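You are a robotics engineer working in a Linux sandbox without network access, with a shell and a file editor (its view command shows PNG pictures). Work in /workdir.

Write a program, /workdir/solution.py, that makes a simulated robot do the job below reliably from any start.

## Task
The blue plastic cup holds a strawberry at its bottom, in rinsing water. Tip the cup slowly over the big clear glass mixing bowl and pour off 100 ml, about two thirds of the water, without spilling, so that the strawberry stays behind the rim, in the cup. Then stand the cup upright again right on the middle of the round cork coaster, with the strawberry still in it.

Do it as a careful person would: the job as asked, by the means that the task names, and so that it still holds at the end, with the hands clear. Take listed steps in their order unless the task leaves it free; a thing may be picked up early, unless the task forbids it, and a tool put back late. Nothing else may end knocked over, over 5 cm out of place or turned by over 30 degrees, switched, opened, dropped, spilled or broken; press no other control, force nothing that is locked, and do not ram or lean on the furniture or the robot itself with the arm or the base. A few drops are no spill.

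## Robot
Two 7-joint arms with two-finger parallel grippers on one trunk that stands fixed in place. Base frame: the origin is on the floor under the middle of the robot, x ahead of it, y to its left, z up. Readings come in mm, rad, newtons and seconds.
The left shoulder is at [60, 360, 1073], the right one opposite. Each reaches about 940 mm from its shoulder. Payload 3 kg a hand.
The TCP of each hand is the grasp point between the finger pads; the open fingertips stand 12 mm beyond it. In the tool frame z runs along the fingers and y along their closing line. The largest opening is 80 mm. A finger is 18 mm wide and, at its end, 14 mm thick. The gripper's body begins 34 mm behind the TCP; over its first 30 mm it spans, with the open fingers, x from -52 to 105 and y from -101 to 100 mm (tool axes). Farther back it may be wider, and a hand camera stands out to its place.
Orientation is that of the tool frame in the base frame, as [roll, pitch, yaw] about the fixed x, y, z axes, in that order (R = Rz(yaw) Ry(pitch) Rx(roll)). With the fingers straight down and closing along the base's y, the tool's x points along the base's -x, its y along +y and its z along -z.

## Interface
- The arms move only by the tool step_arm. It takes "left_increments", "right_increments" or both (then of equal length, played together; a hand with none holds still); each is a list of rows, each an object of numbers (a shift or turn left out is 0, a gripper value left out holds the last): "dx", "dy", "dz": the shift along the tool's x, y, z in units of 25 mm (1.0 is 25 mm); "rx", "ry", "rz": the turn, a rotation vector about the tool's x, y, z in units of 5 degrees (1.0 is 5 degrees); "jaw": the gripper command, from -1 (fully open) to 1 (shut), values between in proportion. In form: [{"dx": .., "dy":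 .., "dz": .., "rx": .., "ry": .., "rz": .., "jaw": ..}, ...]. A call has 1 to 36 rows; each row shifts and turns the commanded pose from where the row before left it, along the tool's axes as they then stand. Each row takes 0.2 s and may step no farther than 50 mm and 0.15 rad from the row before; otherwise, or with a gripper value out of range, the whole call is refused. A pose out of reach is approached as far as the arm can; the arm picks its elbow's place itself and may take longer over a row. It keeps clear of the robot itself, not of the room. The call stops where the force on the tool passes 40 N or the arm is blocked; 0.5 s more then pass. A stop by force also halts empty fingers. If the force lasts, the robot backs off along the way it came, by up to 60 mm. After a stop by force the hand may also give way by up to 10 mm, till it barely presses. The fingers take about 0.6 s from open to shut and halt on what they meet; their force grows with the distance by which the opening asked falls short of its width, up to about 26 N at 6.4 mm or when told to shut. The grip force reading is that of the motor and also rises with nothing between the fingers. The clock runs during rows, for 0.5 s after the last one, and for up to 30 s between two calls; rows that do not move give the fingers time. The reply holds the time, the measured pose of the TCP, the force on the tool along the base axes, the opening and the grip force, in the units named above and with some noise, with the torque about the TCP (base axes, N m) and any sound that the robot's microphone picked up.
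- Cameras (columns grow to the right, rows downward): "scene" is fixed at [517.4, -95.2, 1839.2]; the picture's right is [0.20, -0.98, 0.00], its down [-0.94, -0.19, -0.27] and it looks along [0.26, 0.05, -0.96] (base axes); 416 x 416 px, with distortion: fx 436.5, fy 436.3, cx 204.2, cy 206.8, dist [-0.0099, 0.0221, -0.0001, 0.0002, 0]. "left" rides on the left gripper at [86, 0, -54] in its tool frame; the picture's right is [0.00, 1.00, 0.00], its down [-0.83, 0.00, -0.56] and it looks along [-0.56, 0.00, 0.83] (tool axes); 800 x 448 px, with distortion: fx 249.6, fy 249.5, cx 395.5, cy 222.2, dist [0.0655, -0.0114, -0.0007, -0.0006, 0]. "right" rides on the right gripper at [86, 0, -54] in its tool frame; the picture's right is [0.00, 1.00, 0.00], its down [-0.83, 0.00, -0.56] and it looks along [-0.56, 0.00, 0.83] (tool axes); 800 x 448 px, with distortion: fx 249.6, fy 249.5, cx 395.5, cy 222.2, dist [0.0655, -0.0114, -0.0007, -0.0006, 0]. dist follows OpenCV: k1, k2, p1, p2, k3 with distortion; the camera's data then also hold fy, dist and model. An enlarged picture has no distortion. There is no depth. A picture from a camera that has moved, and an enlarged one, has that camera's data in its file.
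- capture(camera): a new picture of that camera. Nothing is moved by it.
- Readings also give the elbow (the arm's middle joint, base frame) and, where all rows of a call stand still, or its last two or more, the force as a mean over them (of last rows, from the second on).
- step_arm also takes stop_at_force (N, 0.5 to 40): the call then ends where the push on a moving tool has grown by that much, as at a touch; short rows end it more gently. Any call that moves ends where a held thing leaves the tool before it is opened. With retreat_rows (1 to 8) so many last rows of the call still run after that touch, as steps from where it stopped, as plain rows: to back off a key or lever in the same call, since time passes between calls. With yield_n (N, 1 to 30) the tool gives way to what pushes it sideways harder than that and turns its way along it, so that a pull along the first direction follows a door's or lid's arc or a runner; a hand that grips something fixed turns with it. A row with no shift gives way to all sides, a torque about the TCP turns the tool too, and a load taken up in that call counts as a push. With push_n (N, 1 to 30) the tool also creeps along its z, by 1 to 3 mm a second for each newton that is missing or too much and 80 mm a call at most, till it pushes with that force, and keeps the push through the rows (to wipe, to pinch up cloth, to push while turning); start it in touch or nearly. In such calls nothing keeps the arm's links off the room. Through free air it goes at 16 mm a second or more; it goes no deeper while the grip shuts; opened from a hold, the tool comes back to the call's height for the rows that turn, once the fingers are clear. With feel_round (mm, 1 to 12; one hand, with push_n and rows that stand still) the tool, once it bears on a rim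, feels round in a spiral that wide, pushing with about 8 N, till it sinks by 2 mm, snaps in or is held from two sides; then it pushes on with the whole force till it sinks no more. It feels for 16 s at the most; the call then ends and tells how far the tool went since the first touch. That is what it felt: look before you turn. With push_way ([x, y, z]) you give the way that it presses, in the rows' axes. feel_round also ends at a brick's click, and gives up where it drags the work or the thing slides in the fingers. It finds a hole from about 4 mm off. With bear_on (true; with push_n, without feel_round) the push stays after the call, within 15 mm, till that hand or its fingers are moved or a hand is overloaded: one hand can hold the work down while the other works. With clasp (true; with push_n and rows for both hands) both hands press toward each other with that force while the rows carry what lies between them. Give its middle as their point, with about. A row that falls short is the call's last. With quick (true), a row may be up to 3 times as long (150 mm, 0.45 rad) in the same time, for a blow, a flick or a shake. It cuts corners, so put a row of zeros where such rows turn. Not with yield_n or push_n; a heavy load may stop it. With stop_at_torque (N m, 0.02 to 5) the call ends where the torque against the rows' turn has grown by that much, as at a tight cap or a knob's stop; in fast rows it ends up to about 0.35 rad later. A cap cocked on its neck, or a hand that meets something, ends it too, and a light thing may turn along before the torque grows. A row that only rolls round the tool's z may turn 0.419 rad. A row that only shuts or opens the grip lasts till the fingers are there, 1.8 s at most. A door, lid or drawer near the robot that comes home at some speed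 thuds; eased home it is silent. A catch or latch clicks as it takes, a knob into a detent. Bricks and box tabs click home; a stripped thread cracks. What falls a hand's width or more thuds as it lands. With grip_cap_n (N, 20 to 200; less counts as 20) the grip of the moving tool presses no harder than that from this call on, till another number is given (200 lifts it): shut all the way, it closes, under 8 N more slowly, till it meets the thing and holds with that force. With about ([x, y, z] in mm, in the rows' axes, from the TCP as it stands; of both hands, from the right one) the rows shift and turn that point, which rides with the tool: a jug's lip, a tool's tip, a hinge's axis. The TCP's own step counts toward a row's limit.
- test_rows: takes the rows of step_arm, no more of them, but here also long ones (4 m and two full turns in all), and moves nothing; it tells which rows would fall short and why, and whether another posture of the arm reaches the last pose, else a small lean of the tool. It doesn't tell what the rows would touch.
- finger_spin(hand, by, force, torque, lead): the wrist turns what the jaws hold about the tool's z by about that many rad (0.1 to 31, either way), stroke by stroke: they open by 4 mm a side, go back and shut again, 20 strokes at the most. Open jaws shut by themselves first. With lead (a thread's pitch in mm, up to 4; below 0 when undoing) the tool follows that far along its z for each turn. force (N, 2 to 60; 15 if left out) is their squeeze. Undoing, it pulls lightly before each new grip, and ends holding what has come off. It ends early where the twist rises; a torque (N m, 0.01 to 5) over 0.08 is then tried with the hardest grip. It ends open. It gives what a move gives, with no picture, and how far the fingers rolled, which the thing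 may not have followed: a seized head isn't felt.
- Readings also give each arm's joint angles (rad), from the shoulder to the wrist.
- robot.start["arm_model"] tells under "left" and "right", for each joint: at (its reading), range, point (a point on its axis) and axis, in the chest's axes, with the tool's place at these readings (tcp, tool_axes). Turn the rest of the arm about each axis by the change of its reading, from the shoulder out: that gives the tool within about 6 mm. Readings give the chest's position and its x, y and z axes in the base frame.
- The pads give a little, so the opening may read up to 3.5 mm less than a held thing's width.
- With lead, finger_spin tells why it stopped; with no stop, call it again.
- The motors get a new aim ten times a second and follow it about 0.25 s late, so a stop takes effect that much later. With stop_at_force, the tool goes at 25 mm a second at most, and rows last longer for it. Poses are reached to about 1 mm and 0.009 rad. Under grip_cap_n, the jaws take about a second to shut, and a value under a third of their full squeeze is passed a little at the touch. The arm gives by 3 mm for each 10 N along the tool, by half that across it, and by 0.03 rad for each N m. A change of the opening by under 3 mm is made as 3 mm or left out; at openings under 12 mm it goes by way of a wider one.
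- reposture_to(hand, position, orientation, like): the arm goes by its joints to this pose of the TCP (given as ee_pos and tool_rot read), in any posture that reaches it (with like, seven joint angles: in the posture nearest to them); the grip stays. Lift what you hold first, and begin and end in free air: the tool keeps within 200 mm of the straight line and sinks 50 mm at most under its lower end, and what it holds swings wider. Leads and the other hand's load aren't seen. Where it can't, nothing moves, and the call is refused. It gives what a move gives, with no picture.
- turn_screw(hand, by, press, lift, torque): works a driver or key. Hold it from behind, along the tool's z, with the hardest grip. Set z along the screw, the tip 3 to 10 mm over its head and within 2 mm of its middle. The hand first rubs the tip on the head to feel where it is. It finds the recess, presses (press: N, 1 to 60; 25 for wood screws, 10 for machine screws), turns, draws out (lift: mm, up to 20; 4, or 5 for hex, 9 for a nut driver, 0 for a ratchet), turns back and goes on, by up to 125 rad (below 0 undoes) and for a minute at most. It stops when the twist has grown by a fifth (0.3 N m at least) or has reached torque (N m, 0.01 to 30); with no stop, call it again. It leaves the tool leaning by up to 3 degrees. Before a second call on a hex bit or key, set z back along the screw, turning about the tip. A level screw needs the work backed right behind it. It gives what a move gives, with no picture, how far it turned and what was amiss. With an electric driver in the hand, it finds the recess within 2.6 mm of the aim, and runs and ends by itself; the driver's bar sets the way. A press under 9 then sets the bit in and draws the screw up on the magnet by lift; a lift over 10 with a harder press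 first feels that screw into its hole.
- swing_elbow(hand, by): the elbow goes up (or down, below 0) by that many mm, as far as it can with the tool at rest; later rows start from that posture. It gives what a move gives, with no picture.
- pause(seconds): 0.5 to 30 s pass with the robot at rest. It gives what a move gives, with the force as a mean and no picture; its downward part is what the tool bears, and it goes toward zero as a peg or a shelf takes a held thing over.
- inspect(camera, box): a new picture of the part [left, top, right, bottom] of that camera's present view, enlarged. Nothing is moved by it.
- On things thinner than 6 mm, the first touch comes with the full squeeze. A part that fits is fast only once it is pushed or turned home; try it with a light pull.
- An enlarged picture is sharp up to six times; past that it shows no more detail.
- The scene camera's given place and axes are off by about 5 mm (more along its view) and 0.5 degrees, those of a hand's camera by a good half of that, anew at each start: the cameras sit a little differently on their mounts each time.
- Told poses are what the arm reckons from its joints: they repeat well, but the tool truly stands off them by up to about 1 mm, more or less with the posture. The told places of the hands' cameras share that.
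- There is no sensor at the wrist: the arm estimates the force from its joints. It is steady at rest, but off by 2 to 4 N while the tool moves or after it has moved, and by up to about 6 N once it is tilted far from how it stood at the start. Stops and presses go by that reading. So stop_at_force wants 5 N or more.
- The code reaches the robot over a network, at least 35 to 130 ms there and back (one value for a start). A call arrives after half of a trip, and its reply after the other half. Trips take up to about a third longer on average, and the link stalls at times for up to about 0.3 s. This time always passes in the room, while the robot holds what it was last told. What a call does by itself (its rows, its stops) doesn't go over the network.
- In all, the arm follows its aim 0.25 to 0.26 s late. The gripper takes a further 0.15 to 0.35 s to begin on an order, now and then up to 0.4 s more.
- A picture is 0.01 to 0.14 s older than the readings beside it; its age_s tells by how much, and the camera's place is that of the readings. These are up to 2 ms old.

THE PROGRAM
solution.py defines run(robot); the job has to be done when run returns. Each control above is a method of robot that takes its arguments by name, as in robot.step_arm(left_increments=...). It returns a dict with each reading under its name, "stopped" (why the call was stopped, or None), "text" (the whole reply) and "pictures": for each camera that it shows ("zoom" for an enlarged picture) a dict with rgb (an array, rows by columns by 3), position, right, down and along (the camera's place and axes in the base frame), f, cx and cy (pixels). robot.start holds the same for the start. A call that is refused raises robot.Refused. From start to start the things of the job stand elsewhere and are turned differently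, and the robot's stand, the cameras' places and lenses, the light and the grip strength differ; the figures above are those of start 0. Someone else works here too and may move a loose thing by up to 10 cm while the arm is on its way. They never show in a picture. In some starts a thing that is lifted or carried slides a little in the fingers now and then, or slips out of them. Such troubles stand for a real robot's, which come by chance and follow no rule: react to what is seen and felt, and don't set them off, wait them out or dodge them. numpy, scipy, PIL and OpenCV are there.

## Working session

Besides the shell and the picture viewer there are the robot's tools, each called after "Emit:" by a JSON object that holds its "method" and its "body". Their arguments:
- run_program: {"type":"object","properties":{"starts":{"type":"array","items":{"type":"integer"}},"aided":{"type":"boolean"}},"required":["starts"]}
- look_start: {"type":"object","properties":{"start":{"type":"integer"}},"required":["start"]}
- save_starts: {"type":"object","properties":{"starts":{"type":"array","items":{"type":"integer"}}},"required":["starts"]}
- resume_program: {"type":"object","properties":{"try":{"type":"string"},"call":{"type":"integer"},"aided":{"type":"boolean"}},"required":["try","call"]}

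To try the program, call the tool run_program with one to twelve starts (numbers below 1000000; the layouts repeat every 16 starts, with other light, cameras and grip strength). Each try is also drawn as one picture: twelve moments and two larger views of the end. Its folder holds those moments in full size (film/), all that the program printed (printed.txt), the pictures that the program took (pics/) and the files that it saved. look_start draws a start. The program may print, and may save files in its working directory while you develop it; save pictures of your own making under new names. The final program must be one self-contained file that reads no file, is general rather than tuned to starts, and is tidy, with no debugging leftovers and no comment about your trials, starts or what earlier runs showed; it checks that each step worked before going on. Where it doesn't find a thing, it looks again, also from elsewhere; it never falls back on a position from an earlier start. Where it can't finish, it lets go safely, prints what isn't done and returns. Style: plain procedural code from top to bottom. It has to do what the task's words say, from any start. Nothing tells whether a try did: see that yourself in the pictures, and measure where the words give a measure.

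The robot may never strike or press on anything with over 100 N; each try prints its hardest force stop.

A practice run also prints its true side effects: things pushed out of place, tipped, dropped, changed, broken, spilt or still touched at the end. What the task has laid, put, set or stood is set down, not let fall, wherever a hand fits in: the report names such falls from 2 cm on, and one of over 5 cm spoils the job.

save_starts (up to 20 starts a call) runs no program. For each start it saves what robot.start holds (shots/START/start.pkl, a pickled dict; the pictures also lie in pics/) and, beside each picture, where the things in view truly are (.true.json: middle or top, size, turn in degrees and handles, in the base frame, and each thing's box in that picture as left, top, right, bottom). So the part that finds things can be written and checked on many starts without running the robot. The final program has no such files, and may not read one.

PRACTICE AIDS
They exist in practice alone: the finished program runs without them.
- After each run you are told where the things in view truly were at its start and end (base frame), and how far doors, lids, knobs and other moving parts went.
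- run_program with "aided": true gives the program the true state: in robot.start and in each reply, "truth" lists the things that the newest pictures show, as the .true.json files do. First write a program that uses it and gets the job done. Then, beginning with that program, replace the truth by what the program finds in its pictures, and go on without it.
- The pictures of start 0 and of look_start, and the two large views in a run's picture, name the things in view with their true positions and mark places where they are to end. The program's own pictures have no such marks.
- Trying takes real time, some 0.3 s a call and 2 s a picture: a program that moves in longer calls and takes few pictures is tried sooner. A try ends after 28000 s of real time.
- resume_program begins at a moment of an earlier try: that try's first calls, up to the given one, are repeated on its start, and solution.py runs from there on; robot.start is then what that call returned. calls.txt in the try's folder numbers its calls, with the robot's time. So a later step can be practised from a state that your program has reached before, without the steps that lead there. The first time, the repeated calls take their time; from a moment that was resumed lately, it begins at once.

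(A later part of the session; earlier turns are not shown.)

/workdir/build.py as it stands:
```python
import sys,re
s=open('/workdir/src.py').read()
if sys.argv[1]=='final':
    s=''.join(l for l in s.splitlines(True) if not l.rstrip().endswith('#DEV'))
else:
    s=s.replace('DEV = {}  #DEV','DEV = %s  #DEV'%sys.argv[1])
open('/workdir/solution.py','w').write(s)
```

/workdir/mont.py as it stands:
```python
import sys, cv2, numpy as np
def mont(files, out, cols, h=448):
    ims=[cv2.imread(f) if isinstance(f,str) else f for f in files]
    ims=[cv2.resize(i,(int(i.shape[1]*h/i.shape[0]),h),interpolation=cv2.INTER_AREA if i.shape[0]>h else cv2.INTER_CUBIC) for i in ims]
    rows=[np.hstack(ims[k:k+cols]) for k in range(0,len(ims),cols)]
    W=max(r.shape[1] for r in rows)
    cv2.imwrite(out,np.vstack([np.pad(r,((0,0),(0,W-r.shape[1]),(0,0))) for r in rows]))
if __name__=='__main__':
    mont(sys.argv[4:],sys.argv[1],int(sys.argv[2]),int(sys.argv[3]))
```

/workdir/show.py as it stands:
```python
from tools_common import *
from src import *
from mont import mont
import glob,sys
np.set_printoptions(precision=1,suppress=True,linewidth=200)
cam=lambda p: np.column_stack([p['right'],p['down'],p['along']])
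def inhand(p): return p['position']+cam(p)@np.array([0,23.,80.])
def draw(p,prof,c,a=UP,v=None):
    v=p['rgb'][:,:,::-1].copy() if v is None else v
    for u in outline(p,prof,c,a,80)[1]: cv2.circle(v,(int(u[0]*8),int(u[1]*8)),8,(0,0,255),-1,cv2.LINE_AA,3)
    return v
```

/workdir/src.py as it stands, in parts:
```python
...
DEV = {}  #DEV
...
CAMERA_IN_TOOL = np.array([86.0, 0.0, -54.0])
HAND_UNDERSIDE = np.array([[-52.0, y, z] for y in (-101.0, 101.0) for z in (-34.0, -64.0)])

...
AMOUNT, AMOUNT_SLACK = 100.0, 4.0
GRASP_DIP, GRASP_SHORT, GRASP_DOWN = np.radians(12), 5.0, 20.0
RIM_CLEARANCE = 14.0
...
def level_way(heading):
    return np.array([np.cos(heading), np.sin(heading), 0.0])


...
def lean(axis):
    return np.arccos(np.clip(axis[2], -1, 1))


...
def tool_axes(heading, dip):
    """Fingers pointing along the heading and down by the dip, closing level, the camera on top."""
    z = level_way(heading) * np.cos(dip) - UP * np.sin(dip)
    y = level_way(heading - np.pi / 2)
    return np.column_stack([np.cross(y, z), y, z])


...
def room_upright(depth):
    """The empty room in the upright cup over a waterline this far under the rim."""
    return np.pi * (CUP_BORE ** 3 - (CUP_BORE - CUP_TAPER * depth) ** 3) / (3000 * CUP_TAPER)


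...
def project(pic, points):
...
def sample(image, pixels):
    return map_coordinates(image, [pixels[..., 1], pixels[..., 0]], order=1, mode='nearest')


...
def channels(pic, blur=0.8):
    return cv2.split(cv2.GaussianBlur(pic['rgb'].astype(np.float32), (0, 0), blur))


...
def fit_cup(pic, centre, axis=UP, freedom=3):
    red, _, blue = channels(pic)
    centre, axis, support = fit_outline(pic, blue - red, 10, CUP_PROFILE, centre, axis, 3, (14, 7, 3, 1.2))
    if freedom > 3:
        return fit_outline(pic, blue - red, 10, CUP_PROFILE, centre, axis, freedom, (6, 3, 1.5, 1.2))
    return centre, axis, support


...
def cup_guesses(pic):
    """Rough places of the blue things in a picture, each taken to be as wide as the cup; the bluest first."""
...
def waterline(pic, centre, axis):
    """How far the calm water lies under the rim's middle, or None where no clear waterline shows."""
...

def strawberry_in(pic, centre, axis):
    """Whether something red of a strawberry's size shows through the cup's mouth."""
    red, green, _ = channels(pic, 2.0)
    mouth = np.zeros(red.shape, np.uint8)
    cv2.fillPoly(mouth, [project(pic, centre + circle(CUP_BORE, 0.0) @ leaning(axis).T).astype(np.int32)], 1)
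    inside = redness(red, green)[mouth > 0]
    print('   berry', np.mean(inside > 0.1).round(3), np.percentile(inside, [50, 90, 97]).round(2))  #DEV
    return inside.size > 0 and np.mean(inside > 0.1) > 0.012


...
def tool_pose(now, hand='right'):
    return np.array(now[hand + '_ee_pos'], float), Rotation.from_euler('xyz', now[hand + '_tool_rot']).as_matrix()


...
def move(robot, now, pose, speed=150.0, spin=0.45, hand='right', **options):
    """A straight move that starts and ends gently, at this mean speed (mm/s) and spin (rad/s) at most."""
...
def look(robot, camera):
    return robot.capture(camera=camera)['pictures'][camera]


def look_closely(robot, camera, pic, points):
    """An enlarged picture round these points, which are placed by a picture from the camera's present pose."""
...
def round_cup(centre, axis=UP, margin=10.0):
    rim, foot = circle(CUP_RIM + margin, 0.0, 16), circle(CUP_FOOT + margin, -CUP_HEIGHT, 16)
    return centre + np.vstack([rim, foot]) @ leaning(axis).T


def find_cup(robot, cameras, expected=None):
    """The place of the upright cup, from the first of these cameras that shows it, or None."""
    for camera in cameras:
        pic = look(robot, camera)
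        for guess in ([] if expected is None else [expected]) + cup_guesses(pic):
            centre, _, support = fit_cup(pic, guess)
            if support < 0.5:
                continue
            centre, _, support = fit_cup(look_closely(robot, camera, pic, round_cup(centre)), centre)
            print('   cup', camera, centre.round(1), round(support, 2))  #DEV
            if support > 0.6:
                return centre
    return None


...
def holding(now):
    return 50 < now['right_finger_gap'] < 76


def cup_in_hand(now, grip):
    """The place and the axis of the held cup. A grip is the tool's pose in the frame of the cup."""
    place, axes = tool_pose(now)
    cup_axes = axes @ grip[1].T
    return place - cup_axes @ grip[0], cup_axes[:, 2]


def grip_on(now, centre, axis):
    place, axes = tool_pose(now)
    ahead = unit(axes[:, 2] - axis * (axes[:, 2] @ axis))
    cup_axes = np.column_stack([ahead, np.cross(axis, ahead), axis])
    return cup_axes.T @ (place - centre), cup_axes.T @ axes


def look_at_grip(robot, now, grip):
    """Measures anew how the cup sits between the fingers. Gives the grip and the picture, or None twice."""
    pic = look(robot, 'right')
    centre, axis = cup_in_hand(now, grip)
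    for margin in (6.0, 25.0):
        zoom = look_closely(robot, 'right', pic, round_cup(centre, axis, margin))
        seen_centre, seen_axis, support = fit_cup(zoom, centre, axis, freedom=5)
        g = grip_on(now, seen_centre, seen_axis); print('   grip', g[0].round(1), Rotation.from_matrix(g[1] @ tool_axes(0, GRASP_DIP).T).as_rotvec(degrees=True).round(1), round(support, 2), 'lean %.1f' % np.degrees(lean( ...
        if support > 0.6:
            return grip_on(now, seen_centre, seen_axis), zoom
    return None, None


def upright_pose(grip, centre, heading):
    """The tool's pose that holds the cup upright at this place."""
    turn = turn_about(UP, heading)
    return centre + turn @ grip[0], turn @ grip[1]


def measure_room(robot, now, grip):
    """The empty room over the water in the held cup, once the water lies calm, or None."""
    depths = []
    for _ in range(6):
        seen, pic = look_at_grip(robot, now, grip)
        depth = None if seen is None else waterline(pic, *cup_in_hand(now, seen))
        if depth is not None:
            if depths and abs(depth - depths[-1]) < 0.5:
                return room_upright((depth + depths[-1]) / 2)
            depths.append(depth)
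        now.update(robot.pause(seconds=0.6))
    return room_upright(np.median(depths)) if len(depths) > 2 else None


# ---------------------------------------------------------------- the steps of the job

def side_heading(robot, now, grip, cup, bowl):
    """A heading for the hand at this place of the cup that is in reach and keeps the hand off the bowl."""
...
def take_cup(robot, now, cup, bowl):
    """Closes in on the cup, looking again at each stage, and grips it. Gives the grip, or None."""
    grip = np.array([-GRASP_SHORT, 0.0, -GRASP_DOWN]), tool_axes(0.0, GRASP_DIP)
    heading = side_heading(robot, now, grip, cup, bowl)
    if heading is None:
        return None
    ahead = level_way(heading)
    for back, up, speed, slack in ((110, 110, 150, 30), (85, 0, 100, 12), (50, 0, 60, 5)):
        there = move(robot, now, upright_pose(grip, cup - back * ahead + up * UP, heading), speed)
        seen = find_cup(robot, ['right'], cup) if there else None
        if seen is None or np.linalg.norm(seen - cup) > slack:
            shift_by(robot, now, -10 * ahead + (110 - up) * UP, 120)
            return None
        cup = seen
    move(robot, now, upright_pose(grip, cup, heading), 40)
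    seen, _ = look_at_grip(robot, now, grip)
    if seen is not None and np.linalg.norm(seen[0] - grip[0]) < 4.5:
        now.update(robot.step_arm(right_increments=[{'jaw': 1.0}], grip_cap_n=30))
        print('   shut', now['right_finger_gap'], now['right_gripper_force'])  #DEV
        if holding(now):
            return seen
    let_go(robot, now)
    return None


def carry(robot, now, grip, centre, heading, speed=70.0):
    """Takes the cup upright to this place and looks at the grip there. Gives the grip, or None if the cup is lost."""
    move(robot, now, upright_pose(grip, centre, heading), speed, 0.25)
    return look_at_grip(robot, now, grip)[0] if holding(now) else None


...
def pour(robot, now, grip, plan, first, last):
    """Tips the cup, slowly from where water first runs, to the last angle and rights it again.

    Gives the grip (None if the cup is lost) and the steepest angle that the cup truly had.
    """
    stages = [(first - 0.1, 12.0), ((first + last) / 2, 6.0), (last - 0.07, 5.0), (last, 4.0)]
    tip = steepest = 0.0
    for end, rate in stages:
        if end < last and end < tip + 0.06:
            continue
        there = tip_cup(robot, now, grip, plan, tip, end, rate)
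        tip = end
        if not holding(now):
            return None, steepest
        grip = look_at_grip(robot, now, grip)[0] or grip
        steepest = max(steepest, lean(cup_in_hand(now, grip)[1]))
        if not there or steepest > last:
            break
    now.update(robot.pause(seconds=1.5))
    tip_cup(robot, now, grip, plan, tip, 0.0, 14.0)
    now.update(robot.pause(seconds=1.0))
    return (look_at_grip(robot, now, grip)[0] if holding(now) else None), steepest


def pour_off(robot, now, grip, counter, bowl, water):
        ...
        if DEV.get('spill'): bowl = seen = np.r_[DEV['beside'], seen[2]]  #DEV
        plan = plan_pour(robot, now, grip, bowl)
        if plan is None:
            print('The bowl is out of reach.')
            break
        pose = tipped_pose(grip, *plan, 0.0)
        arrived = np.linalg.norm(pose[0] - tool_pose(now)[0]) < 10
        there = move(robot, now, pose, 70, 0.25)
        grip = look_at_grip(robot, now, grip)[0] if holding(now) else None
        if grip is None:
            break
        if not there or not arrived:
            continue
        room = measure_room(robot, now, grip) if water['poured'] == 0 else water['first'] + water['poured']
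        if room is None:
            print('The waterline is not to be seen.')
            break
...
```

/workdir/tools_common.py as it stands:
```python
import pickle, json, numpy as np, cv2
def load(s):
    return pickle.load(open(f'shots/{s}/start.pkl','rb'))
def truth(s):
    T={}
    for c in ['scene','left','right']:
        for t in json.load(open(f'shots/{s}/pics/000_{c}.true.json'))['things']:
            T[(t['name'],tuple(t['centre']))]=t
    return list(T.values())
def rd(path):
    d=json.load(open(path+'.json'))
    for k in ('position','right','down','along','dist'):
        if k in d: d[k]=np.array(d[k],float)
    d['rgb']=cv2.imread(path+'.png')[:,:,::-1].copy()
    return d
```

View /tmp/m.png

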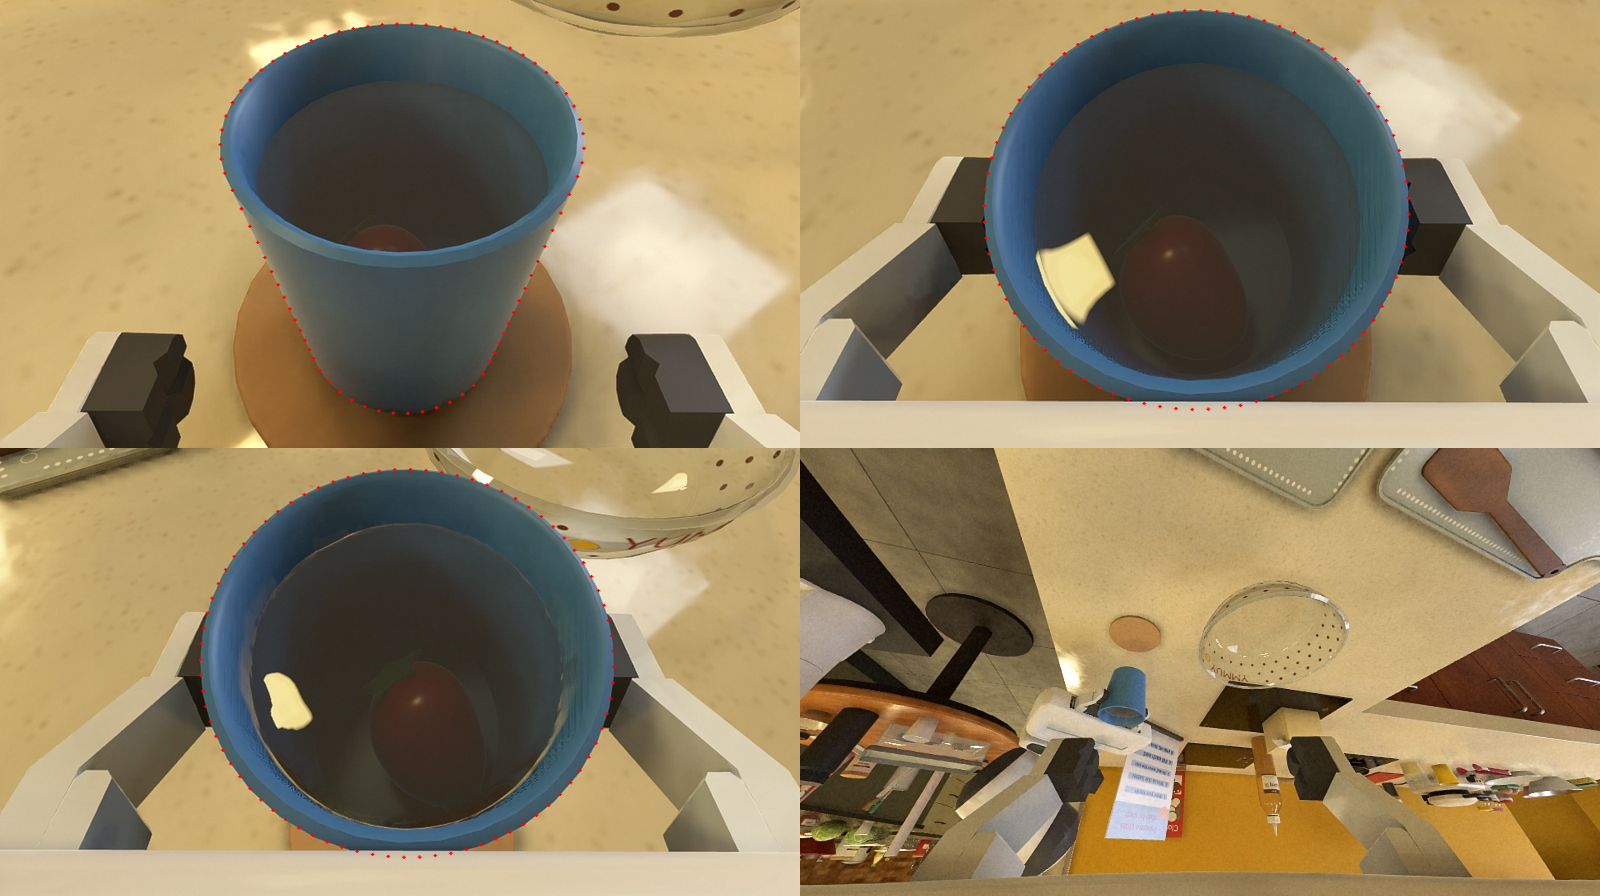

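```bash
cd /workdir; cat > t6.py <<'E'
from show import *
def camera_error(pic, place, axes, Y=52.0, Z=12.0):
    grey = np.log(sum(channels(pic, 0.6)) / 3 + 20)
    ys, zs = np.arange(40.0, 64.0, 0.1), np.arange(-8.0, 24.0, 0.1)
    sides=[];tips=[];F=[]
    for side in (-1, 1):
        face = np.stack(np.broadcast_arrays(9.0, side * ys[None, :], zs[:, None]), axis=-1)
        shade = sample(grey, project(pic, place + face @ axes.T)); F.append(shade)
        across = gaussian_filter1d(shade[(zs > 0) & (zs < 6)].mean(axis=0), 4, order=1)
        y = ys[np.argmax(across)]
        along = gaussian_filter1d(shade[:, (ys > y - 6) & (ys < y - 2)].mean(axis=1), 4, order=1)
        sides.append(y); tips.append(zs[np.argmax(np.where(zs>3,along,0))])
    scale = np.mean(sides) / Y
    return sides,tips,np.array([77/scale-77,(sides[0]-sides[1])/2/scale, 54+Z-(np.mean(tips)+54)/scale]),F
A=[];V=[]
for s in list(range(20))+list(range(100,120)):
    d=load(s)
    for h in ('right','left'):
        a=camera_error(d['pictures'][h],*tool_pose(d,h)); A.append(a[0]+a[1]+list(a[2]))
        if s<6 and h=='right': V+=a[3]; print(s,np.array(A[-1]))
A=np.array(A); print(np.median(A,0),A.mean(0),A.std(0)); print(np.sort(A[:,:2].mean(1))); print(np.sort(A[:,2]-A[:,3]))
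cv2.imwrite('/tmp/m.png',np.clip(np.exp(np.vstack([np.hstack(V[:6]),np.hstack(V[6:])]))*1.3-20,0,255).astype(np.uint8))
E
python3 t6.py
```

```text
0 [51.  46.9  6.3  6.2  4.8  2.2  2. ]
1 [47.5 49.8 12.5 12.1  5.3 -1.2 -4.9]
2 [50.9 47.6  5.8  6.1  4.3  1.7  2.7]
3 [47.7 48.6  8.   8.4  6.2 -0.5 -1.2]
4 [43.4 49.4  6.2  6.4  9.3 -3.4 -1.6]
5 [47.2 50.9  9.8  9.9  4.6 -2.  -1.7]
[50.2 49.4 10.   9.9  3.7  0.2 -0.9] [49.8 49.7  9.9  9.7  3.6  0.  -0.7] [2.5 2.5 2.5 2.4 2.5 2.1 2.8]
[46.4 46.4 46.8 47.  47.5 47.8 47.8 47.8 48.  48.2 48.2 48.3 48.4 48.4 48.5 48.6 48.6 48.7 48.8 48.9 48.9 48.9 49.  49.  49.  49.  49.1 49.1 49.2 49.3 49.3 49.3 49.3 49.4 49.5 49.5 49.5 49.6 49.6
 49.6 49.6 49.7 49.7 49.8 49.9 49.9 49.9 49.9 50.  50.1 50.1 50.2 50.2 50.3 50.3 50.4 50.4 50.5 50.5 50.6 50.7 50.9 50.9 51.  51.  51.  51.1 51.1 51.2 51.3 51.4 51.6 51.7 51.8 52.  52.1 52.9 53.6
 54.3 54.4]
[-1.1 -0.7 -0.6 -0.6 -0.5 -0.5 -0.5 -0.4 -0.4 -0.4 -0.4 -0.4 -0.4 -0.4 -0.4 -0.3 -0.3 -0.3 -0.3 -0.3 -0.2 -0.2 -0.2 -0.2 -0.2 -0.2 -0.2 -0.2 -0.1 -0.1 -0.1 -0.1 -0.1  0.   0.   0.   0.   0.   0.
  0.1  0.1  0.1  0.1  0.1  0.1  0.1  0.1  0.1  0.1  0.1  0.1  0.1  0.1  0.1  0.2  0.2  0.2  0.3  0.3  0.3  0.3  0.4  0.5  0.5  0.5  0.5  0.5  0.5  0.5  0.5  0.5  0.6  0.6  0.6  0.7  0.8  0.8  0.8
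  1.   6.6]
```

View /tmp/m.png

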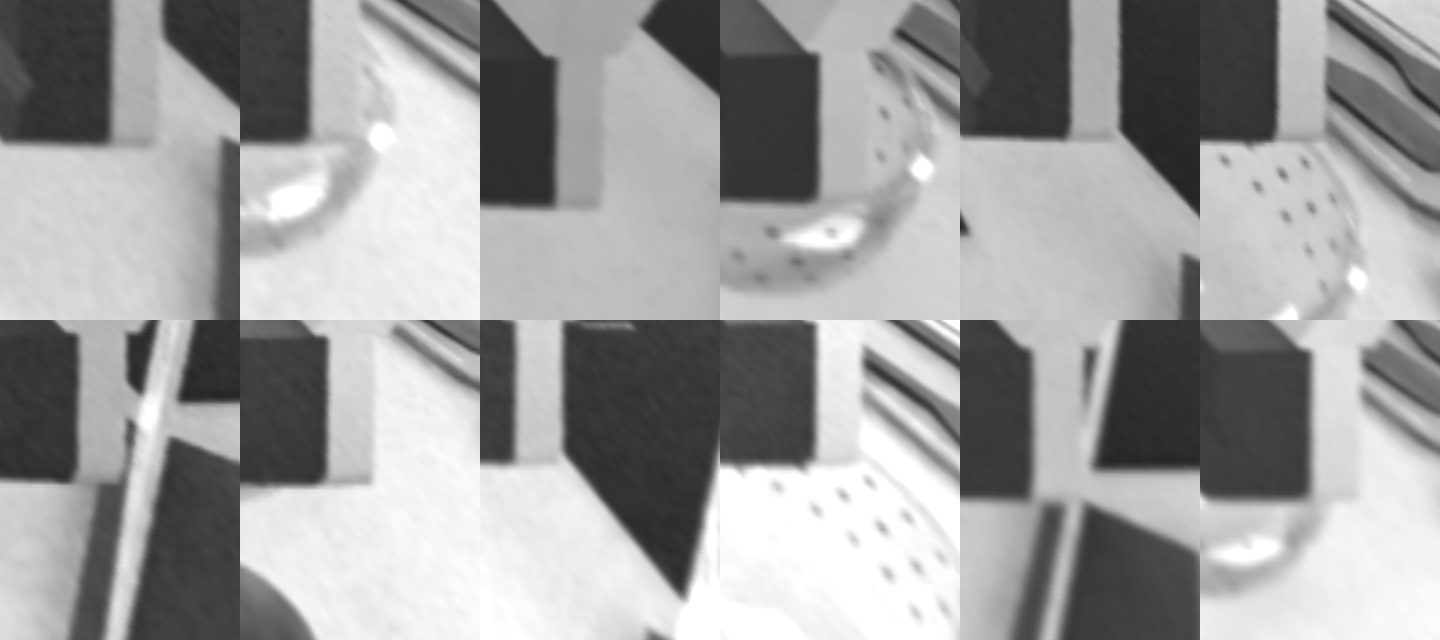

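```bash
cd /workdir; python3 - <<'E'
s=open('src.py').read()
s=s.replace("""HAND_UNDERSIDE =""","""PAD_CORNER = np.array([9.0, 49.7, 9.8])
HAND_UNDERSIDE =""")
s=s.replace("np.radians(12), 5.0, 20.0","np.radians(12), 7.0, 19.0")
s=s.replace('''def strawberry_in(''','''def camera_error(pic, place, axes):
    """How far a hand's camera sits from its given place, in the tool's axes, told by the open fingers' dark pads."""
    grey = np.log(sum(channels(pic, 0.6)) / 3 + 20)
    ys, zs = PAD_CORNER[1] + np.arange(-9, 9, 0.1), PAD_CORNER[2] + np.arange(-10, 10, 0.1)
    sides, tips = [], []
    for side in (-1, 1):
        face = np.stack(np.broadcast_arrays(PAD_CORNER[0], side * ys[None, :], zs[:, None]), axis=-1)
        shade = sample(grey, project(pic, place + face @ axes.T))
        sides.append(ys[np.argmax(gaussian_filter1d(shade[:50].mean(axis=0), 4, order=1))])
        on_pad = np.abs(ys - sides[-1] + 3.5) < 2
        tips.append(zs[np.argmax(gaussian_filter1d(shade[:, on_pad].mean(axis=1), 4, order=1))] if on_pad.any() else np.nan)
    scale, sight = np.mean(sides) / PAD_CORNER[1], PAD_CORNER - CAMERA_IN_TOOL
    error = np.array([sight[0] - sight[0] / scale, (sides[0] - sides[1]) / 2 / scale,
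                      sight[2] - (np.mean(tips) - CAMERA_IN_TOOL[2]) / scale])
    print('   camera error', error.round(1), np.round(tips, 1))  #DEV
    return error if abs(tips[0] - tips[1]) < 2 and np.linalg.norm(error) < 12 else None


def strawberry_in(''')
s=s.replace('''            centre, _, support = fit_cup(look_closely(robot, camera, pic, round_cup(centre)), centre)
''','''            if np.linalg.norm(centre - pic['position']) > 260:
                centre, _, support = fit_cup(look_closely(robot, camera, pic, round_cup(centre)), centre)
''')
a=s.index('def look_at_grip'); b=s.index('def upright_pose')
s=s[:a]+'''def look_at_grip(robot, now, grip):
    """Measures anew how the cup sits between the fingers. Gives the grip, or None if the cup is not there."""
    for _ in range(2):
        if now['right_finger_gap'] < 50:
            break
        pic = look(robot, 'right')
        for guess in [cup_in_hand(now, grip)[0]] + cup_guesses(pic)[:1]:
            centre, axis, support = fit_cup(pic, guess, cup_in_hand(now, grip)[1], freedom=5)
            g = grip_on(now, centre, axis); print('   grip', g[0].round(1), Rotation.from_matrix(g[1] @ tool_axes(0, GRASP_DIP).T).as_rotvec(degrees=True).round(1), round(support, 2), 'lean %.1f' % np.degrees(lean(axis)))  #DEV
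            if support > 0.6 and np.linalg.norm(centre - tool_pose(now)[0]) < 60:
                return grip_on(now, centre, axis)
        now.update(robot.pause(seconds=0.5))
    return None


'''+s[b:]
a=s.index('def measure_room'); b=s.index('# ---------------------------------------------------------------- the steps')
s=s[:a]+'''def measure_room(robot, now, grip):
    """The empty room over the water in the held cup, once the water lies calm, or None."""
    pic, depths = look(robot, 'right'), []
    centre, axis = cup_in_hand(now, grip)
    for _ in range(6):
        zoom = look_closely(robot, 'right', pic, round_cup(centre, axis, 6.0))
        seen_centre, seen_axis, support = fit_cup(zoom, centre, axis, freedom=5)
        depth = waterline(zoom, seen_centre, seen_axis) if support > 0.6 else None
        if depth is not None:
            if depths and abs(depth - depths[-1]) < 0.5:
                return room_upright((depth + depths[-1]) / 2)
            depths.append(depth)
        now.update(robot.pause(seconds=0.6))
    return room_upright(np.median(depths)) if len(depths) > 2 else None


'''+s[b:]
s=s.replace('''        cup = seen
    move(robot, now, upright_pose(grip, cup, heading), 40)
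    seen, _ = look_at_grip(robot, now, grip)
''','''        cup = seen
        if error is None and up == 0:
            error = camera_error(look(robot, 'right'), *tool_pose(now))
    if error is not None:
        grip = grip[0] + grip[1] @ error, grip[1]
    move(robot, now, upright_pose(grip, cup, heading), 40)
    seen = look_at_grip(robot, now, grip)
''')
s=s.replace("    ahead = level_way(heading)\n    for back","    ahead, error = level_way(heading), None\n    for back")
s=s.replace("return look_at_grip(robot, now, grip)[0] if holding(now) else None","return look_at_grip(robot, now, grip)")
s=s.replace("look_at_grip(robot, now, grip)[0] or grip","look_at_grip(robot, now, grip) or grip")
s=s.replace("return (look_at_grip(robot, now, grip)[0] if holding(now) else None), steepest","return look_at_grip(robot, now, grip), steepest")
s=s.replace("grip = look_at_grip(robot, now, grip)[0] if holding(now) else None","grip = look_at_grip(robot, now, grip)")
s=s.replace('''                seen, pic = look_at_grip(robot, now, grip)
                strawberry = seen is not None and strawberry_in(pic, *cup_in_hand(now, seen))
''','''                strawberry = strawberry_in(look(robot, 'right'), *cup_in_hand(now, grip))
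''')
open('src.py','w').write(s)
E
grep -n "look_at_grip" src.py; python3 build.py "{'spill':1}"; python3 -c "
from show import *
for s in (0,1,4):
    d=load(s); camera_error(d['pictures']['right'],*tool_pose(d))"
```

```text
493:def look_at_grip(robot, now, grip):
564:    seen = look_at_grip(robot, now, grip)
577:    return look_at_grip(robot, now, grip)
625:        grip = look_at_grip(robot, now, grip) or grip
632:    return look_at_grip(robot, now, grip), steepest
652:        grip = look_at_grip(robot, now, grip)
   camera error [1.2 2.1 2.6] [6.3 6.2]
   camera error [ 1.7 -1.2 -4. ] [12.6 12.1]
   camera error [ 5.5 -3.2 -0.8] [6.2 6.4]
```

Emit:
{"method": "run_program", "body": {"starts": [1,2], "aided": true}}

```text
start 1: the program ran to its end; ended at 100 s after 106 calls; force stops 0; side effects: spilled 97 ml or g; something was spilt; picture: runs/008_start1/film.png
truly, at the start (base frame, mm): plastic cup middle [700.0, -140.0, 895.0], turned 180.0 degrees; glass mixing bowl middle [917.0, -33.0, 894.0], turned -15.0 degrees; cork coaster middle [700.0, -140.0, 853.0], turned 180.0 degrees; wooden spatula middle [682.0, 224.0, 864.0], turned -4.0 degrees; wooden spatula middle [698.0, 280.0, 864.0], turned -8.0 degrees; utensil tray middle [710.0, 246.0, 854.0], turned -6.0 degrees; table card stand middle [625.0, -540.0, 891.0], turned 140.0 degrees
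truly, at the end (base frame, mm): plastic cup middle [701.0, -147.0, 895.0], turned 176.0 degrees; glass mixing bowl middle [917.0, -33.0, 894.0], turned -15.0 degrees; cork coaster middle [702.0, -139.0, 853.0], turned 180.0 degrees; wooden spatula middle [682.0, 224.0, 864.0], turned -4.0 degrees; utensil tray middle [710.0, 246.0, 854.0], turned -6.0 degrees; wooden spatula middle [698.0, 280.0, 864.0], turned -8.0 degrees; table card stand middle [625.0, -540.0, 891.0], turned 140.0 degrees; class sign middle [799.0, -623.0, 1007.0], turned 140.0 degrees
truly, parts that move: top mould drawer slides from 0 (shut) to 240 (open) mm: 0 at the start, 0 to 0 on the way, 0 at the end
99.8 -146.9  847.7] 0.96
  t 84.4 right [ 694.  -155.7 1013.6] [ 0.2 -0.3 -0.3] [0.045, 0.29, 0.133, 2.11, 2.046, 0.867, 0.634] 66.9 [0.4, 1.4, 0.0] None []
   grip [-10.5  -0.  -16. ] [-0.3  0.2  0.1] 1.0 lean 0.3
  t 86.3 right [ 693.6 -155.2  935.1] [-0.1  0.3  0.3] [0.04, 0.447, 0.129, 2.087, 2.121, 0.925, 0.487] 66.9 [-0.1, 0.4, 0.1] None []
   grip [-10.3  -0.2 -16.3] [-0.3  0.   0.1] 0.99 lean 0.5
   coaster left [ 699.5 -135.5  854.8] [ 699.8 -146.7  848. ] 0.73
   cup over it [ 696.9 -150.6  951.6] [ 0.7 -0.4] 0.89
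   way [  3.94735598   3.40450439 -25.64506642]
  t 88.2 right [ 696.9 -152.4  935.3] [-0.6 -0.6  0.2] [0.044, 0.456, 0.131, 2.072, 2.121, 0.916, 0.49] 66.9 [-1.5, 0.5, -1.4] None []
  t 89.4 right [ 697.2 -151.8  916.3] [0.3 0.6 1.6] [0.042, 0.499, 0.129, 2.061, 2.136, 0.939, 0.454] 66.9 [-0.7, 0.6, 4.9] None []
  t 90.8 right [ 697.4 -151.9  916.2] [ 0.2 -0.1 16.4] [0.04, 0.499, 0.129, 2.061, 2.136, 0.942, 0.45] 66.9 [-0.2, 0.5, 1.3] stopped in row 3 (right hand): the force on the tool changed by as much as was asked; the commanded pose now lies on the row's line, as far along as the tool got []
  t 92.1 right [ 697.4 -151.9  916.2] [ 0.   0.  16.5] [0.04, 0.499, 0.131, 2.061, 2.136, 0.942, 0.45] 66.9 [0.5, 0.5, 1.1] stopped in row 4 (right hand): the force on the tool changed by as much as was asked; the commanded pose now lies on the row's line, as far along as the tool got []
  t 93.4 right [ 697.3 -152.   916.2] [-0.1 -0.1 16.5] [0.038, 0.499, 0.131, 2.061, 2.136, 0.942, 0.45] 66.9 [0.2, 0.7, 1.1] stopped in row 3 (right hand): the force on the tool changed by as much as was asked; the commanded pose now lies on the row's line, as far along as the tool got []
  t 94.7 right [ 697.2 -152.   916.2] [-0.1  0.  16.5] [0.038, 0.499, 0.131, 2.061, 2.136, 0.942, 0.45] 66.9 [0.4, 0.9, 0.8] stopped in row 3 (right hand): the force on the tool changed by as much as was asked; the commanded pose now lies on the row's line, as far along as the tool got []
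  t 97.7 right [ 659.2 -204.6  919.5] [-0.1  0.2  0.4] [-0.035, 0.4, 0.096, 2.224, 2.073, 1.035, 0.435] 79.8 [0.7, 1.6, 0.1] None []
  t 99.5 right [ 648.2 -221.4 1049.6] [ 0.7 -0.5  0.1] [-0.049, 0.084, 0.096, 2.302, 1.937, 0.958, 0.705] 79.8 [-0.1, 0.9, -0.6] None []
   cup left [ 700.3 -146.9  932.8] 0.99
   coaster left [ 701.  -134.   854.8] [ 700.6 -145.9  848.3] 0.72
   cup over it [ 700.3 -148.5  932.5] [ 0.2 -1.2] 1.0
   final way [ 0.51688881  0.90967094 -6.26554728]
Poured 97 ml.

start 2: the program ran to its end; ended at 93 s after 89 calls; force stops 0; side effects: spilled 103 ml or g; something was spilt; picture: runs/008_start2/film.png
truly, at the start (base frame, mm): plastic cup middle [700.0, -190.0, 895.0], turned 180.0 degrees; glass mixing bowl middle [904.0, -97.0, 894.0], turned 91.0 degrees; wooden spatula middle [682.0, 174.0, 864.0], turned -4.0 degrees; wooden spatula middle [698.0, 230.0, 864.0], turned -8.0 degrees; utensil tray middle [710.0, 197.0, 854.0], turned -6.0 degrees
truly, at the end (base frame, mm): plastic cup middle [700.0, -199.0, 895.0], turned 167.0 degrees; glass mixing bowl middle [904.0, -97.0, 894.0], turned 91.0 degrees; strawberry middle [705.0, -194.0, 870.0], turned 175.0 degrees; cork coaster middle [700.0, -190.0, 853.0], turned -180.0 degrees; wooden spatula middle [682.0, 174.0, 864.0], turned -4.0 degrees; utensil tray middle [710.0, 197.0, 854.0], turned -6.0 degrees; wooden spatula middle [698.0, 230.0, 864.0], turned -8.0 degrees; table card stand middle [625.0, -590.0, 891.0], turned 140.0 degrees
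truly, parts that move: top mould drawer slides from 0 (shut) to 240 (open) mm: 0 at the start, 0 to 0 on the way, 0 at the end
3.8  846.4] 0.89
  t 77.6 right [ 694.6 -197.4 1012.2] [-0.3 -0.3  0.6] [0.047, 0.23, 0.127, 2.173, 2.363, 0.726, 0.494] 68.5 [4.2, 1.8, -0.5] None []
   grip [ -4.   -1.2 -19.5] [ 0.2  0.5 -0.1] 1.0 lean 0.5
  t 79.6 right [ 695.  -197.3  930.9] [ 0.2 -0.  -1.3] [0.042, 0.4, 0.11, 2.162, 2.44, 0.853, 0.342] 68.2 [2.7, 2.0, -0.8] None []
   grip [ -3.5  -1.4 -19.8] [ 0.3  0.7 -0.1] 1.0 lean 0.3
   coaster left [ 696.5 -179.   855.7] [ 697.4 -192.   848.5] 0.68
   cup over it [ 698.4 -187.   948.9] [ 0.3 -0.8] 0.86
   way [ -0.68585964  -5.97513705 -22.34280449]
  t 81.4 right [ 693.9 -203.3  932.1] [-0.4 -0.   1.2] [0.035, 0.394, 0.106, 2.171, 2.428, 0.859, 0.347] 68.5 [3.7, 1.4, 0.5] None []
  t 82.6 right [ 694.2 -203.7  916.5] [ 0.3 -0.4  1.7] [0.035, 0.429, 0.103, 2.164, 2.438, 0.881, 0.321] 68.2 [2.3, 0.4, 3.9] None []
  t 83.9 right [ 694.7 -203.7  916.7] [ 0.5  0.  16.7] [0.033, 0.429, 0.103, 2.162, 2.438, 0.881, 0.323] 68.5 [3.9, 0.9, 1.5] stopped in row 3 (right hand): the force on the tool changed by as much as was asked; the commanded pose now lies on the row's line, as far along as the tool got []
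  t 85.2 right [ 694.2 -203.6  916.5] [-0.5  0.1 16.3] [0.033, 0.429, 0.105, 2.164, 2.438, 0.887, 0.319] 68.5 [3.6, 2.4, 0.7] stopped in row 3 (right hand): the force on the tool changed by as much as was asked; the commanded pose now lies on the row's line, as far along as the tool got []
  t 86.5 right [ 694.4 -203.6  916.6] [ 0.2  0.  16.6] [0.033, 0.429, 0.105, 2.164, 2.436, 0.883, 0.321] 68.5 [3.1, 3.3, 1.0] stopped in row 3 (right hand): the force on the tool changed by as much as was asked; the commanded pose now lies on the row's line, as far along as the tool got []
  t 87.8 right [ 694.3 -203.7  916.6] [-0.1 -0.1 16.5] [0.033, 0.429, 0.105, 2.164, 2.438, 0.883, 0.321] 68.5 [3.1, 2.8, 0.9] stopped in row 3 (right hand): the force on the tool changed by as much as was asked; the commanded pose now lies on the row's line, as far along as the tool got []
  t 90.6 right [ 643.2 -243.8  918.7] [ 0.   0.  -0.1] [-0.024, 0.309, 0.079, 2.358, 2.382, 0.969, 0.318] 80.0 [5.0, 2.6, -0.4] None []
  t 92.4 right [ 627.1 -255.9 1049.5] [-0.5  0.4  0.8] [-0.026, -0.037, 0.089, 2.429, 2.232, 0.794, 0.593] 80.0 [3.3, 1.2, -0.3] None []
   cup left [ 697.5 -193.7  933.6] 0.99
   coaster left [ 698.  -179.   855.7] [ 697.9 -191.5  848.6] 0.71
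   cup over it [ 697.7 -196.   933. ] [ 0.2 -1.7] 1.0
   final way [ 0.48239675  2.2062196  -6.48958569]
Poured 103 ml.
```

```bash
cd /workdir; cat $(ls -d runs/* | tail -1)/printed.txt | cut -c1-150
```

```text
   cup scene [ 700.1 -184.6  936.1] 0.98
   bowl? [900. -89. 941.] 0.66 [-0.07 -0.06 -0.07] 44
  t 4.1 left [ 738.2   95.4 1180.4] [ 0.2 -0.3 -0.3] [0.187, 0.449, 0.157, 1.243, 0.234, 1.264, -1.038] 80.0 [-3.0, -0.3, 0.4] None []
   cup left [ 697.8 -184.6  933.7] 0.98
   bowl? [899. -88. 939.] 0.69 [-0.04 -0.02 -0.02] 40
  t 11.0 right [ 624.6 -276.1 1024.7] [-0.2 -0.1 -0. ] [-0.038, 0.061, -0.037, 2.402, 1.925, 1.038, 0.642] 80.0 [2.9, 3.0, 0.6] None []
   cup right [ 696.7 -191.6  936.4] 0.99
  t 12.9 right [ 639.1 -262.8  916.6] [-0.2  0.7 -0.8] [-0.037, 0.349, -0.021, 2.316, 2.046, 1.115, 0.435] 80.0 [3.3, 2.5, 0.7] None []
   cup right [ 696.5 -191.7  936. ] 1.0
   camera error [0.6 1.4 3.6] [5.7 5.8]
  t 14.4 right [ 660.9 -236.6  917.9] [-0.1 -0.3  0.9] [-0.002, 0.389, 0.007, 2.243, 2.089, 1.065, 0.449] 80.0 [3.3, 0.9, 0.3] None []
   cup right [ 696.6 -192.   936.1] 0.96
  t 16.6 right [ 695.5 -195.7  916.5] [-0.1 -0.2 -0.5] [0.049, 0.469, 0.044, 2.112, 2.143, 0.99, 0.464] 80.0 [4.4, 0.1, -0.8] None []
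   grip [ -3.6  -1.3 -19.7] [ 0.3  0.3 -0.1] 0.99 lean 0.3
   shut 68.7 29.1
  t 21.1 right [ 695.5 -196.4 1011.2] [ 0.1 -0.6  0.2] [0.052, 0.267, 0.056, 2.147, 2.059, 0.899, 0.637] 68.7 [3.2, 0.3, -2.1] None []
   grip [ -3.6  -1.3 -19.6] [ 0.3  0.3 -0.1] 1.0 lean 0.3
   bowl? [898. -89. 939.] 0.7 [-0.03 -0.02 -0.02] 42
  t 25.2 right [ 831.5 -350.2 1009.9] [ 0.2  0.3 -1.2] [-0.056, 0.559, -0.044, 1.709, 2.004, 0.826, 0.815] 68.7 [3.0, 1.9, -3.0] None []
   grip [ -3.7  -1.5 -19.4] [ 0.4  0.4 -0.1] 0.99 lean 0.1
   bowl? [899. -88. 939.] 0.69 [-0.05 -0.04 -0.04] 34
  t 27.0 right [ 831.3 -351.2 1011.7] [-0.1 -0.5  0.4] [-0.058, 0.557, -0.045, 1.71, 2.002, 0.826, 0.819] 68.7 [3.6, 1.5, -2.1] None []
   grip [ -3.5  -1.1 -19.3] [ 0.4  0.4 -0.1] 0.99 lean 0.1
   level 14.6 score 0.140 rival 0.004 room 47.7
   level 14.7 score 0.140 rival 0.004 room 48.0
  t 31.0 right [ 832.  -344.6 1018.1] [-0.1 -0.2 -0.3] [0.051, 0.525, -0.089, 1.682, 1.798, 0.576, 0.824] 68.7 [3.3, 2.2, -0.9] None []
   grip [ -3.5  -1.1 -19.3] [ 0.6  0.5 -0.1] 1.0 lean 18.6
  t 35.8 right [ 833.9 -332.4 1017.4] [0.2 0.3 0.1] [0.227, 0.541, -0.175, 1.667, 1.415, 0.278, 0.986] 68.7 [3.9, 2.6, -1.7] None []
   grip [ -3.6  -0.7 -18.9] [ 0.6  0.7 -0.1] 1.0 lean 41.9
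  t 39.3 right [ 834.2 -324.2 1011.7] [-0.3 -0.3 -0.1] [0.398, 0.581, -0.326, 1.691, 1.107, 0.168, 1.21] 68.5 [3.0, 1.2, -0.9] None []
   grip [ -4.   -0.5 -18.6] [ 1.   1.1 -0.2] 0.91 lean 55.6
  t 41.3 right [ 834.6 -321.1 1009.7] [ 0.1 -0.  -0.1] [0.48, 0.604, -0.417, 1.702, 1.002, 0.157, 1.321] 68.5 [2.8, 0.9, 0.4] None []
   grip [ -3.9  -0.9 -18.6] [ 1.   1.2 -0.2] 0.92 lean 59.4
  t 48.6 right [ 831.2 -349.9 1012.2] [0.3 0.5 0.1] [-0.049, 0.553, -0.049, 1.709, 1.984, 0.81, 0.85] 68.5 [3.8, 2.6, -0.5] None []
   grip [ -3.5  -1.2 -19.4] [ 0.4  0.4 -0.1] 0.99 lean 1.2
   level 47.6 score 0.061 rival 0.005 room 139.4
   level 47.6 score 0.065 rival 0.005 room 139.4
POUR first 47.8 last 59.4 steepest 59.4 room 139.4 overrun -6.2 poured 91.6
   bowl? [899. -88. 939.] 0.68 [-0.03 -0.02 -0.01] 40
  t 53.6 right [ 830.8 -349.7 1010.5] [-0.6  0.7 -0.8] [-0.056, 0.559, -0.047, 1.71, 2.002, 0.829, 0.817] 68.5 [3.8, 1.0, -1.1] None []
   grip [ -3.7  -0.8 -19.3] [ 0.4  0.6 -0.1] 1.0 lean 0.2
  t 59.0 right [ 834.5 -326.  1012.7] [ 0.3 -0.5  0.1] [0.377, 0.574, -0.307, 1.688, 1.141, 0.182, 1.178] 68.5 [3.8, 1.2, -1.0] None []
   grip [ -3.9  -1.  -18.8] [ 1.   1.2 -0.2] 0.91 lean 54.2
  t 61.0 right [ 835.  -320.5 1009.1] [ 0.1  0.2 -0.1] [0.492, 0.611, -0.431, 1.7, 0.993, 0.152, 1.325] 68.5 [2.8, 1.5, 0.7] None []
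   grip [ -4.   -0.7 -18.8] [ 1.   1.3 -0.2] 0.91 lean 60.2
  t 62.3 right [ 834.  -319.4 1008.2] [-0.8  0.3 -0. ] [0.529, 0.62, -0.473, 1.707, 0.951, 0.159, 1.363] 68.5 [2.8, 2.0, 0.4] None []
   grip [ -4.   -0.5 -18.5] [ 1.1  1.1 -0.2] 0.91 lean 61.9
  t 69.8 right [ 831.1 -349.8 1012.9] [0.6 0.3 0.7] [-0.084, 0.552, -0.007, 1.707, 1.979, 0.796, 0.827] 68.2 [3.3, 1.7, -0.9] None []
   grip [ -3.8  -1.1 -19.2] [ 0.4  0.6 -0.1] 1.0 lean 0.6
   level 52.2 score 0.048 rival 0.012 room 150.6
   level 52.3 score 0.053 rival 0.007 room 150.8
POUR first 47.8 last 61.9 steepest 61.9 room 150.7 overrun -3.2 poured 102.9
   berry 0.034 [-0.09  0.04  0.12]
   coaster left [ 696.5 -179.   855.7] [ 697.1 -193.8  846.4] 0.89
  t 77.6 right [ 694.6 -197.4 1012.2] [-0.3 -0.3  0.6] [0.047, 0.23, 0.127, 2.173, 2.363, 0.726, 0.494] 68.5 [4.2, 1.8, -0.5] None []
   grip [ -4.   -1.2 -19.5] [ 0.2  0.5 -0.1] 1.0 lean 0.5
  t 79.6 right [ 695.  -197.3  930.9] [ 0.2 -0.  -1.3] [0.042, 0.4, 0.11, 2.162, 2.44, 0.853, 0.342] 68.2 [2.7, 2.0, -0.8] None []
   grip [ -3.5  -1.4 -19.8] [ 0.3  0.7 -0.1] 1.0 lean 0.3
   coaster left [ 696.5 -179.   855.7] [ 697.4 -192.   848.5] 0.68
   cup over it [ 698.4 -187.   948.9] [ 0.3 -0.8] 0.86
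   way [ -0.68585964  -5.97513705 -22.34280449]
  t 81.4 right [ 693.9 -203.3  932.1] [-0.4 -0.   1.2] [0.035, 0.394, 0.106, 2.171, 2.428, 0.859, 0.347] 68.5 [3.7, 1.4, 0.5] None []
  t 82.6 right [ 694.2 -203.7  916.5] [ 0.3 -0.4  1.7] [0.035, 0.429, 0.103, 2.164, 2.438, 0.881, 0.321] 68.2 [2.3, 0.4, 3.9] None []
  t 83.9 right [ 694.7 -203.7  916.7] [ 0.5  0.  16.7] [0.033, 0.429, 0.103, 2.162, 2.438, 0.881, 0.323] 68.5 [3.9, 0.9, 1.5] stopped in row 3 (right 
  t 85.2 right [ 694.2 -203.6  916.5] [-0.5  0.1 16.3] [0.033, 0.429, 0.105, 2.164, 2.438, 0.887, 0.319] 68.5 [3.6, 2.4, 0.7] stopped in row 3 (right 
  t 86.5 right [ 694.4 -203.6  916.6] [ 0.2  0.  16.6] [0.033, 0.429, 0.105, 2.164, 2.436, 0.883, 0.321] 68.5 [3.1, 3.3, 1.0] stopped in row 3 (right 
  t 87.8 right [ 694.3 -203.7  916.6] [-0.1 -0.1 16.5] [0.033, 0.429, 0.105, 2.164, 2.438, 0.883, 0.321] 68.5 [3.1, 2.8, 0.9] stopped in row 3 (right 
  t 90.6 right [ 643.2 -243.8  918.7] [ 0.   0.  -0.1] [-0.024, 0.309, 0.079, 2.358, 2.382, 0.969, 0.318] 80.0 [5.0, 2.6, -0.4] None []
  t 92.4 right [ 627.1 -255.9 1049.5] [-0.5  0.4  0.8] [-0.026, -0.037, 0.089, 2.429, 2.232, 0.794, 0.593] 80.0 [3.3, 1.2, -0.3] None []
   cup left [ 697.5 -193.7  933.6] 0.99
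   coaster left [ 698.  -179.   855.7] [ 697.9 -191.5  848.6] 0.71
   cup over it [ 697.7 -196.   933. ] [ 0.2 -1.7] 1.0
   final way [ 0.48239675  2.2062196  -6.48958569]
Poured 103 ml.
```

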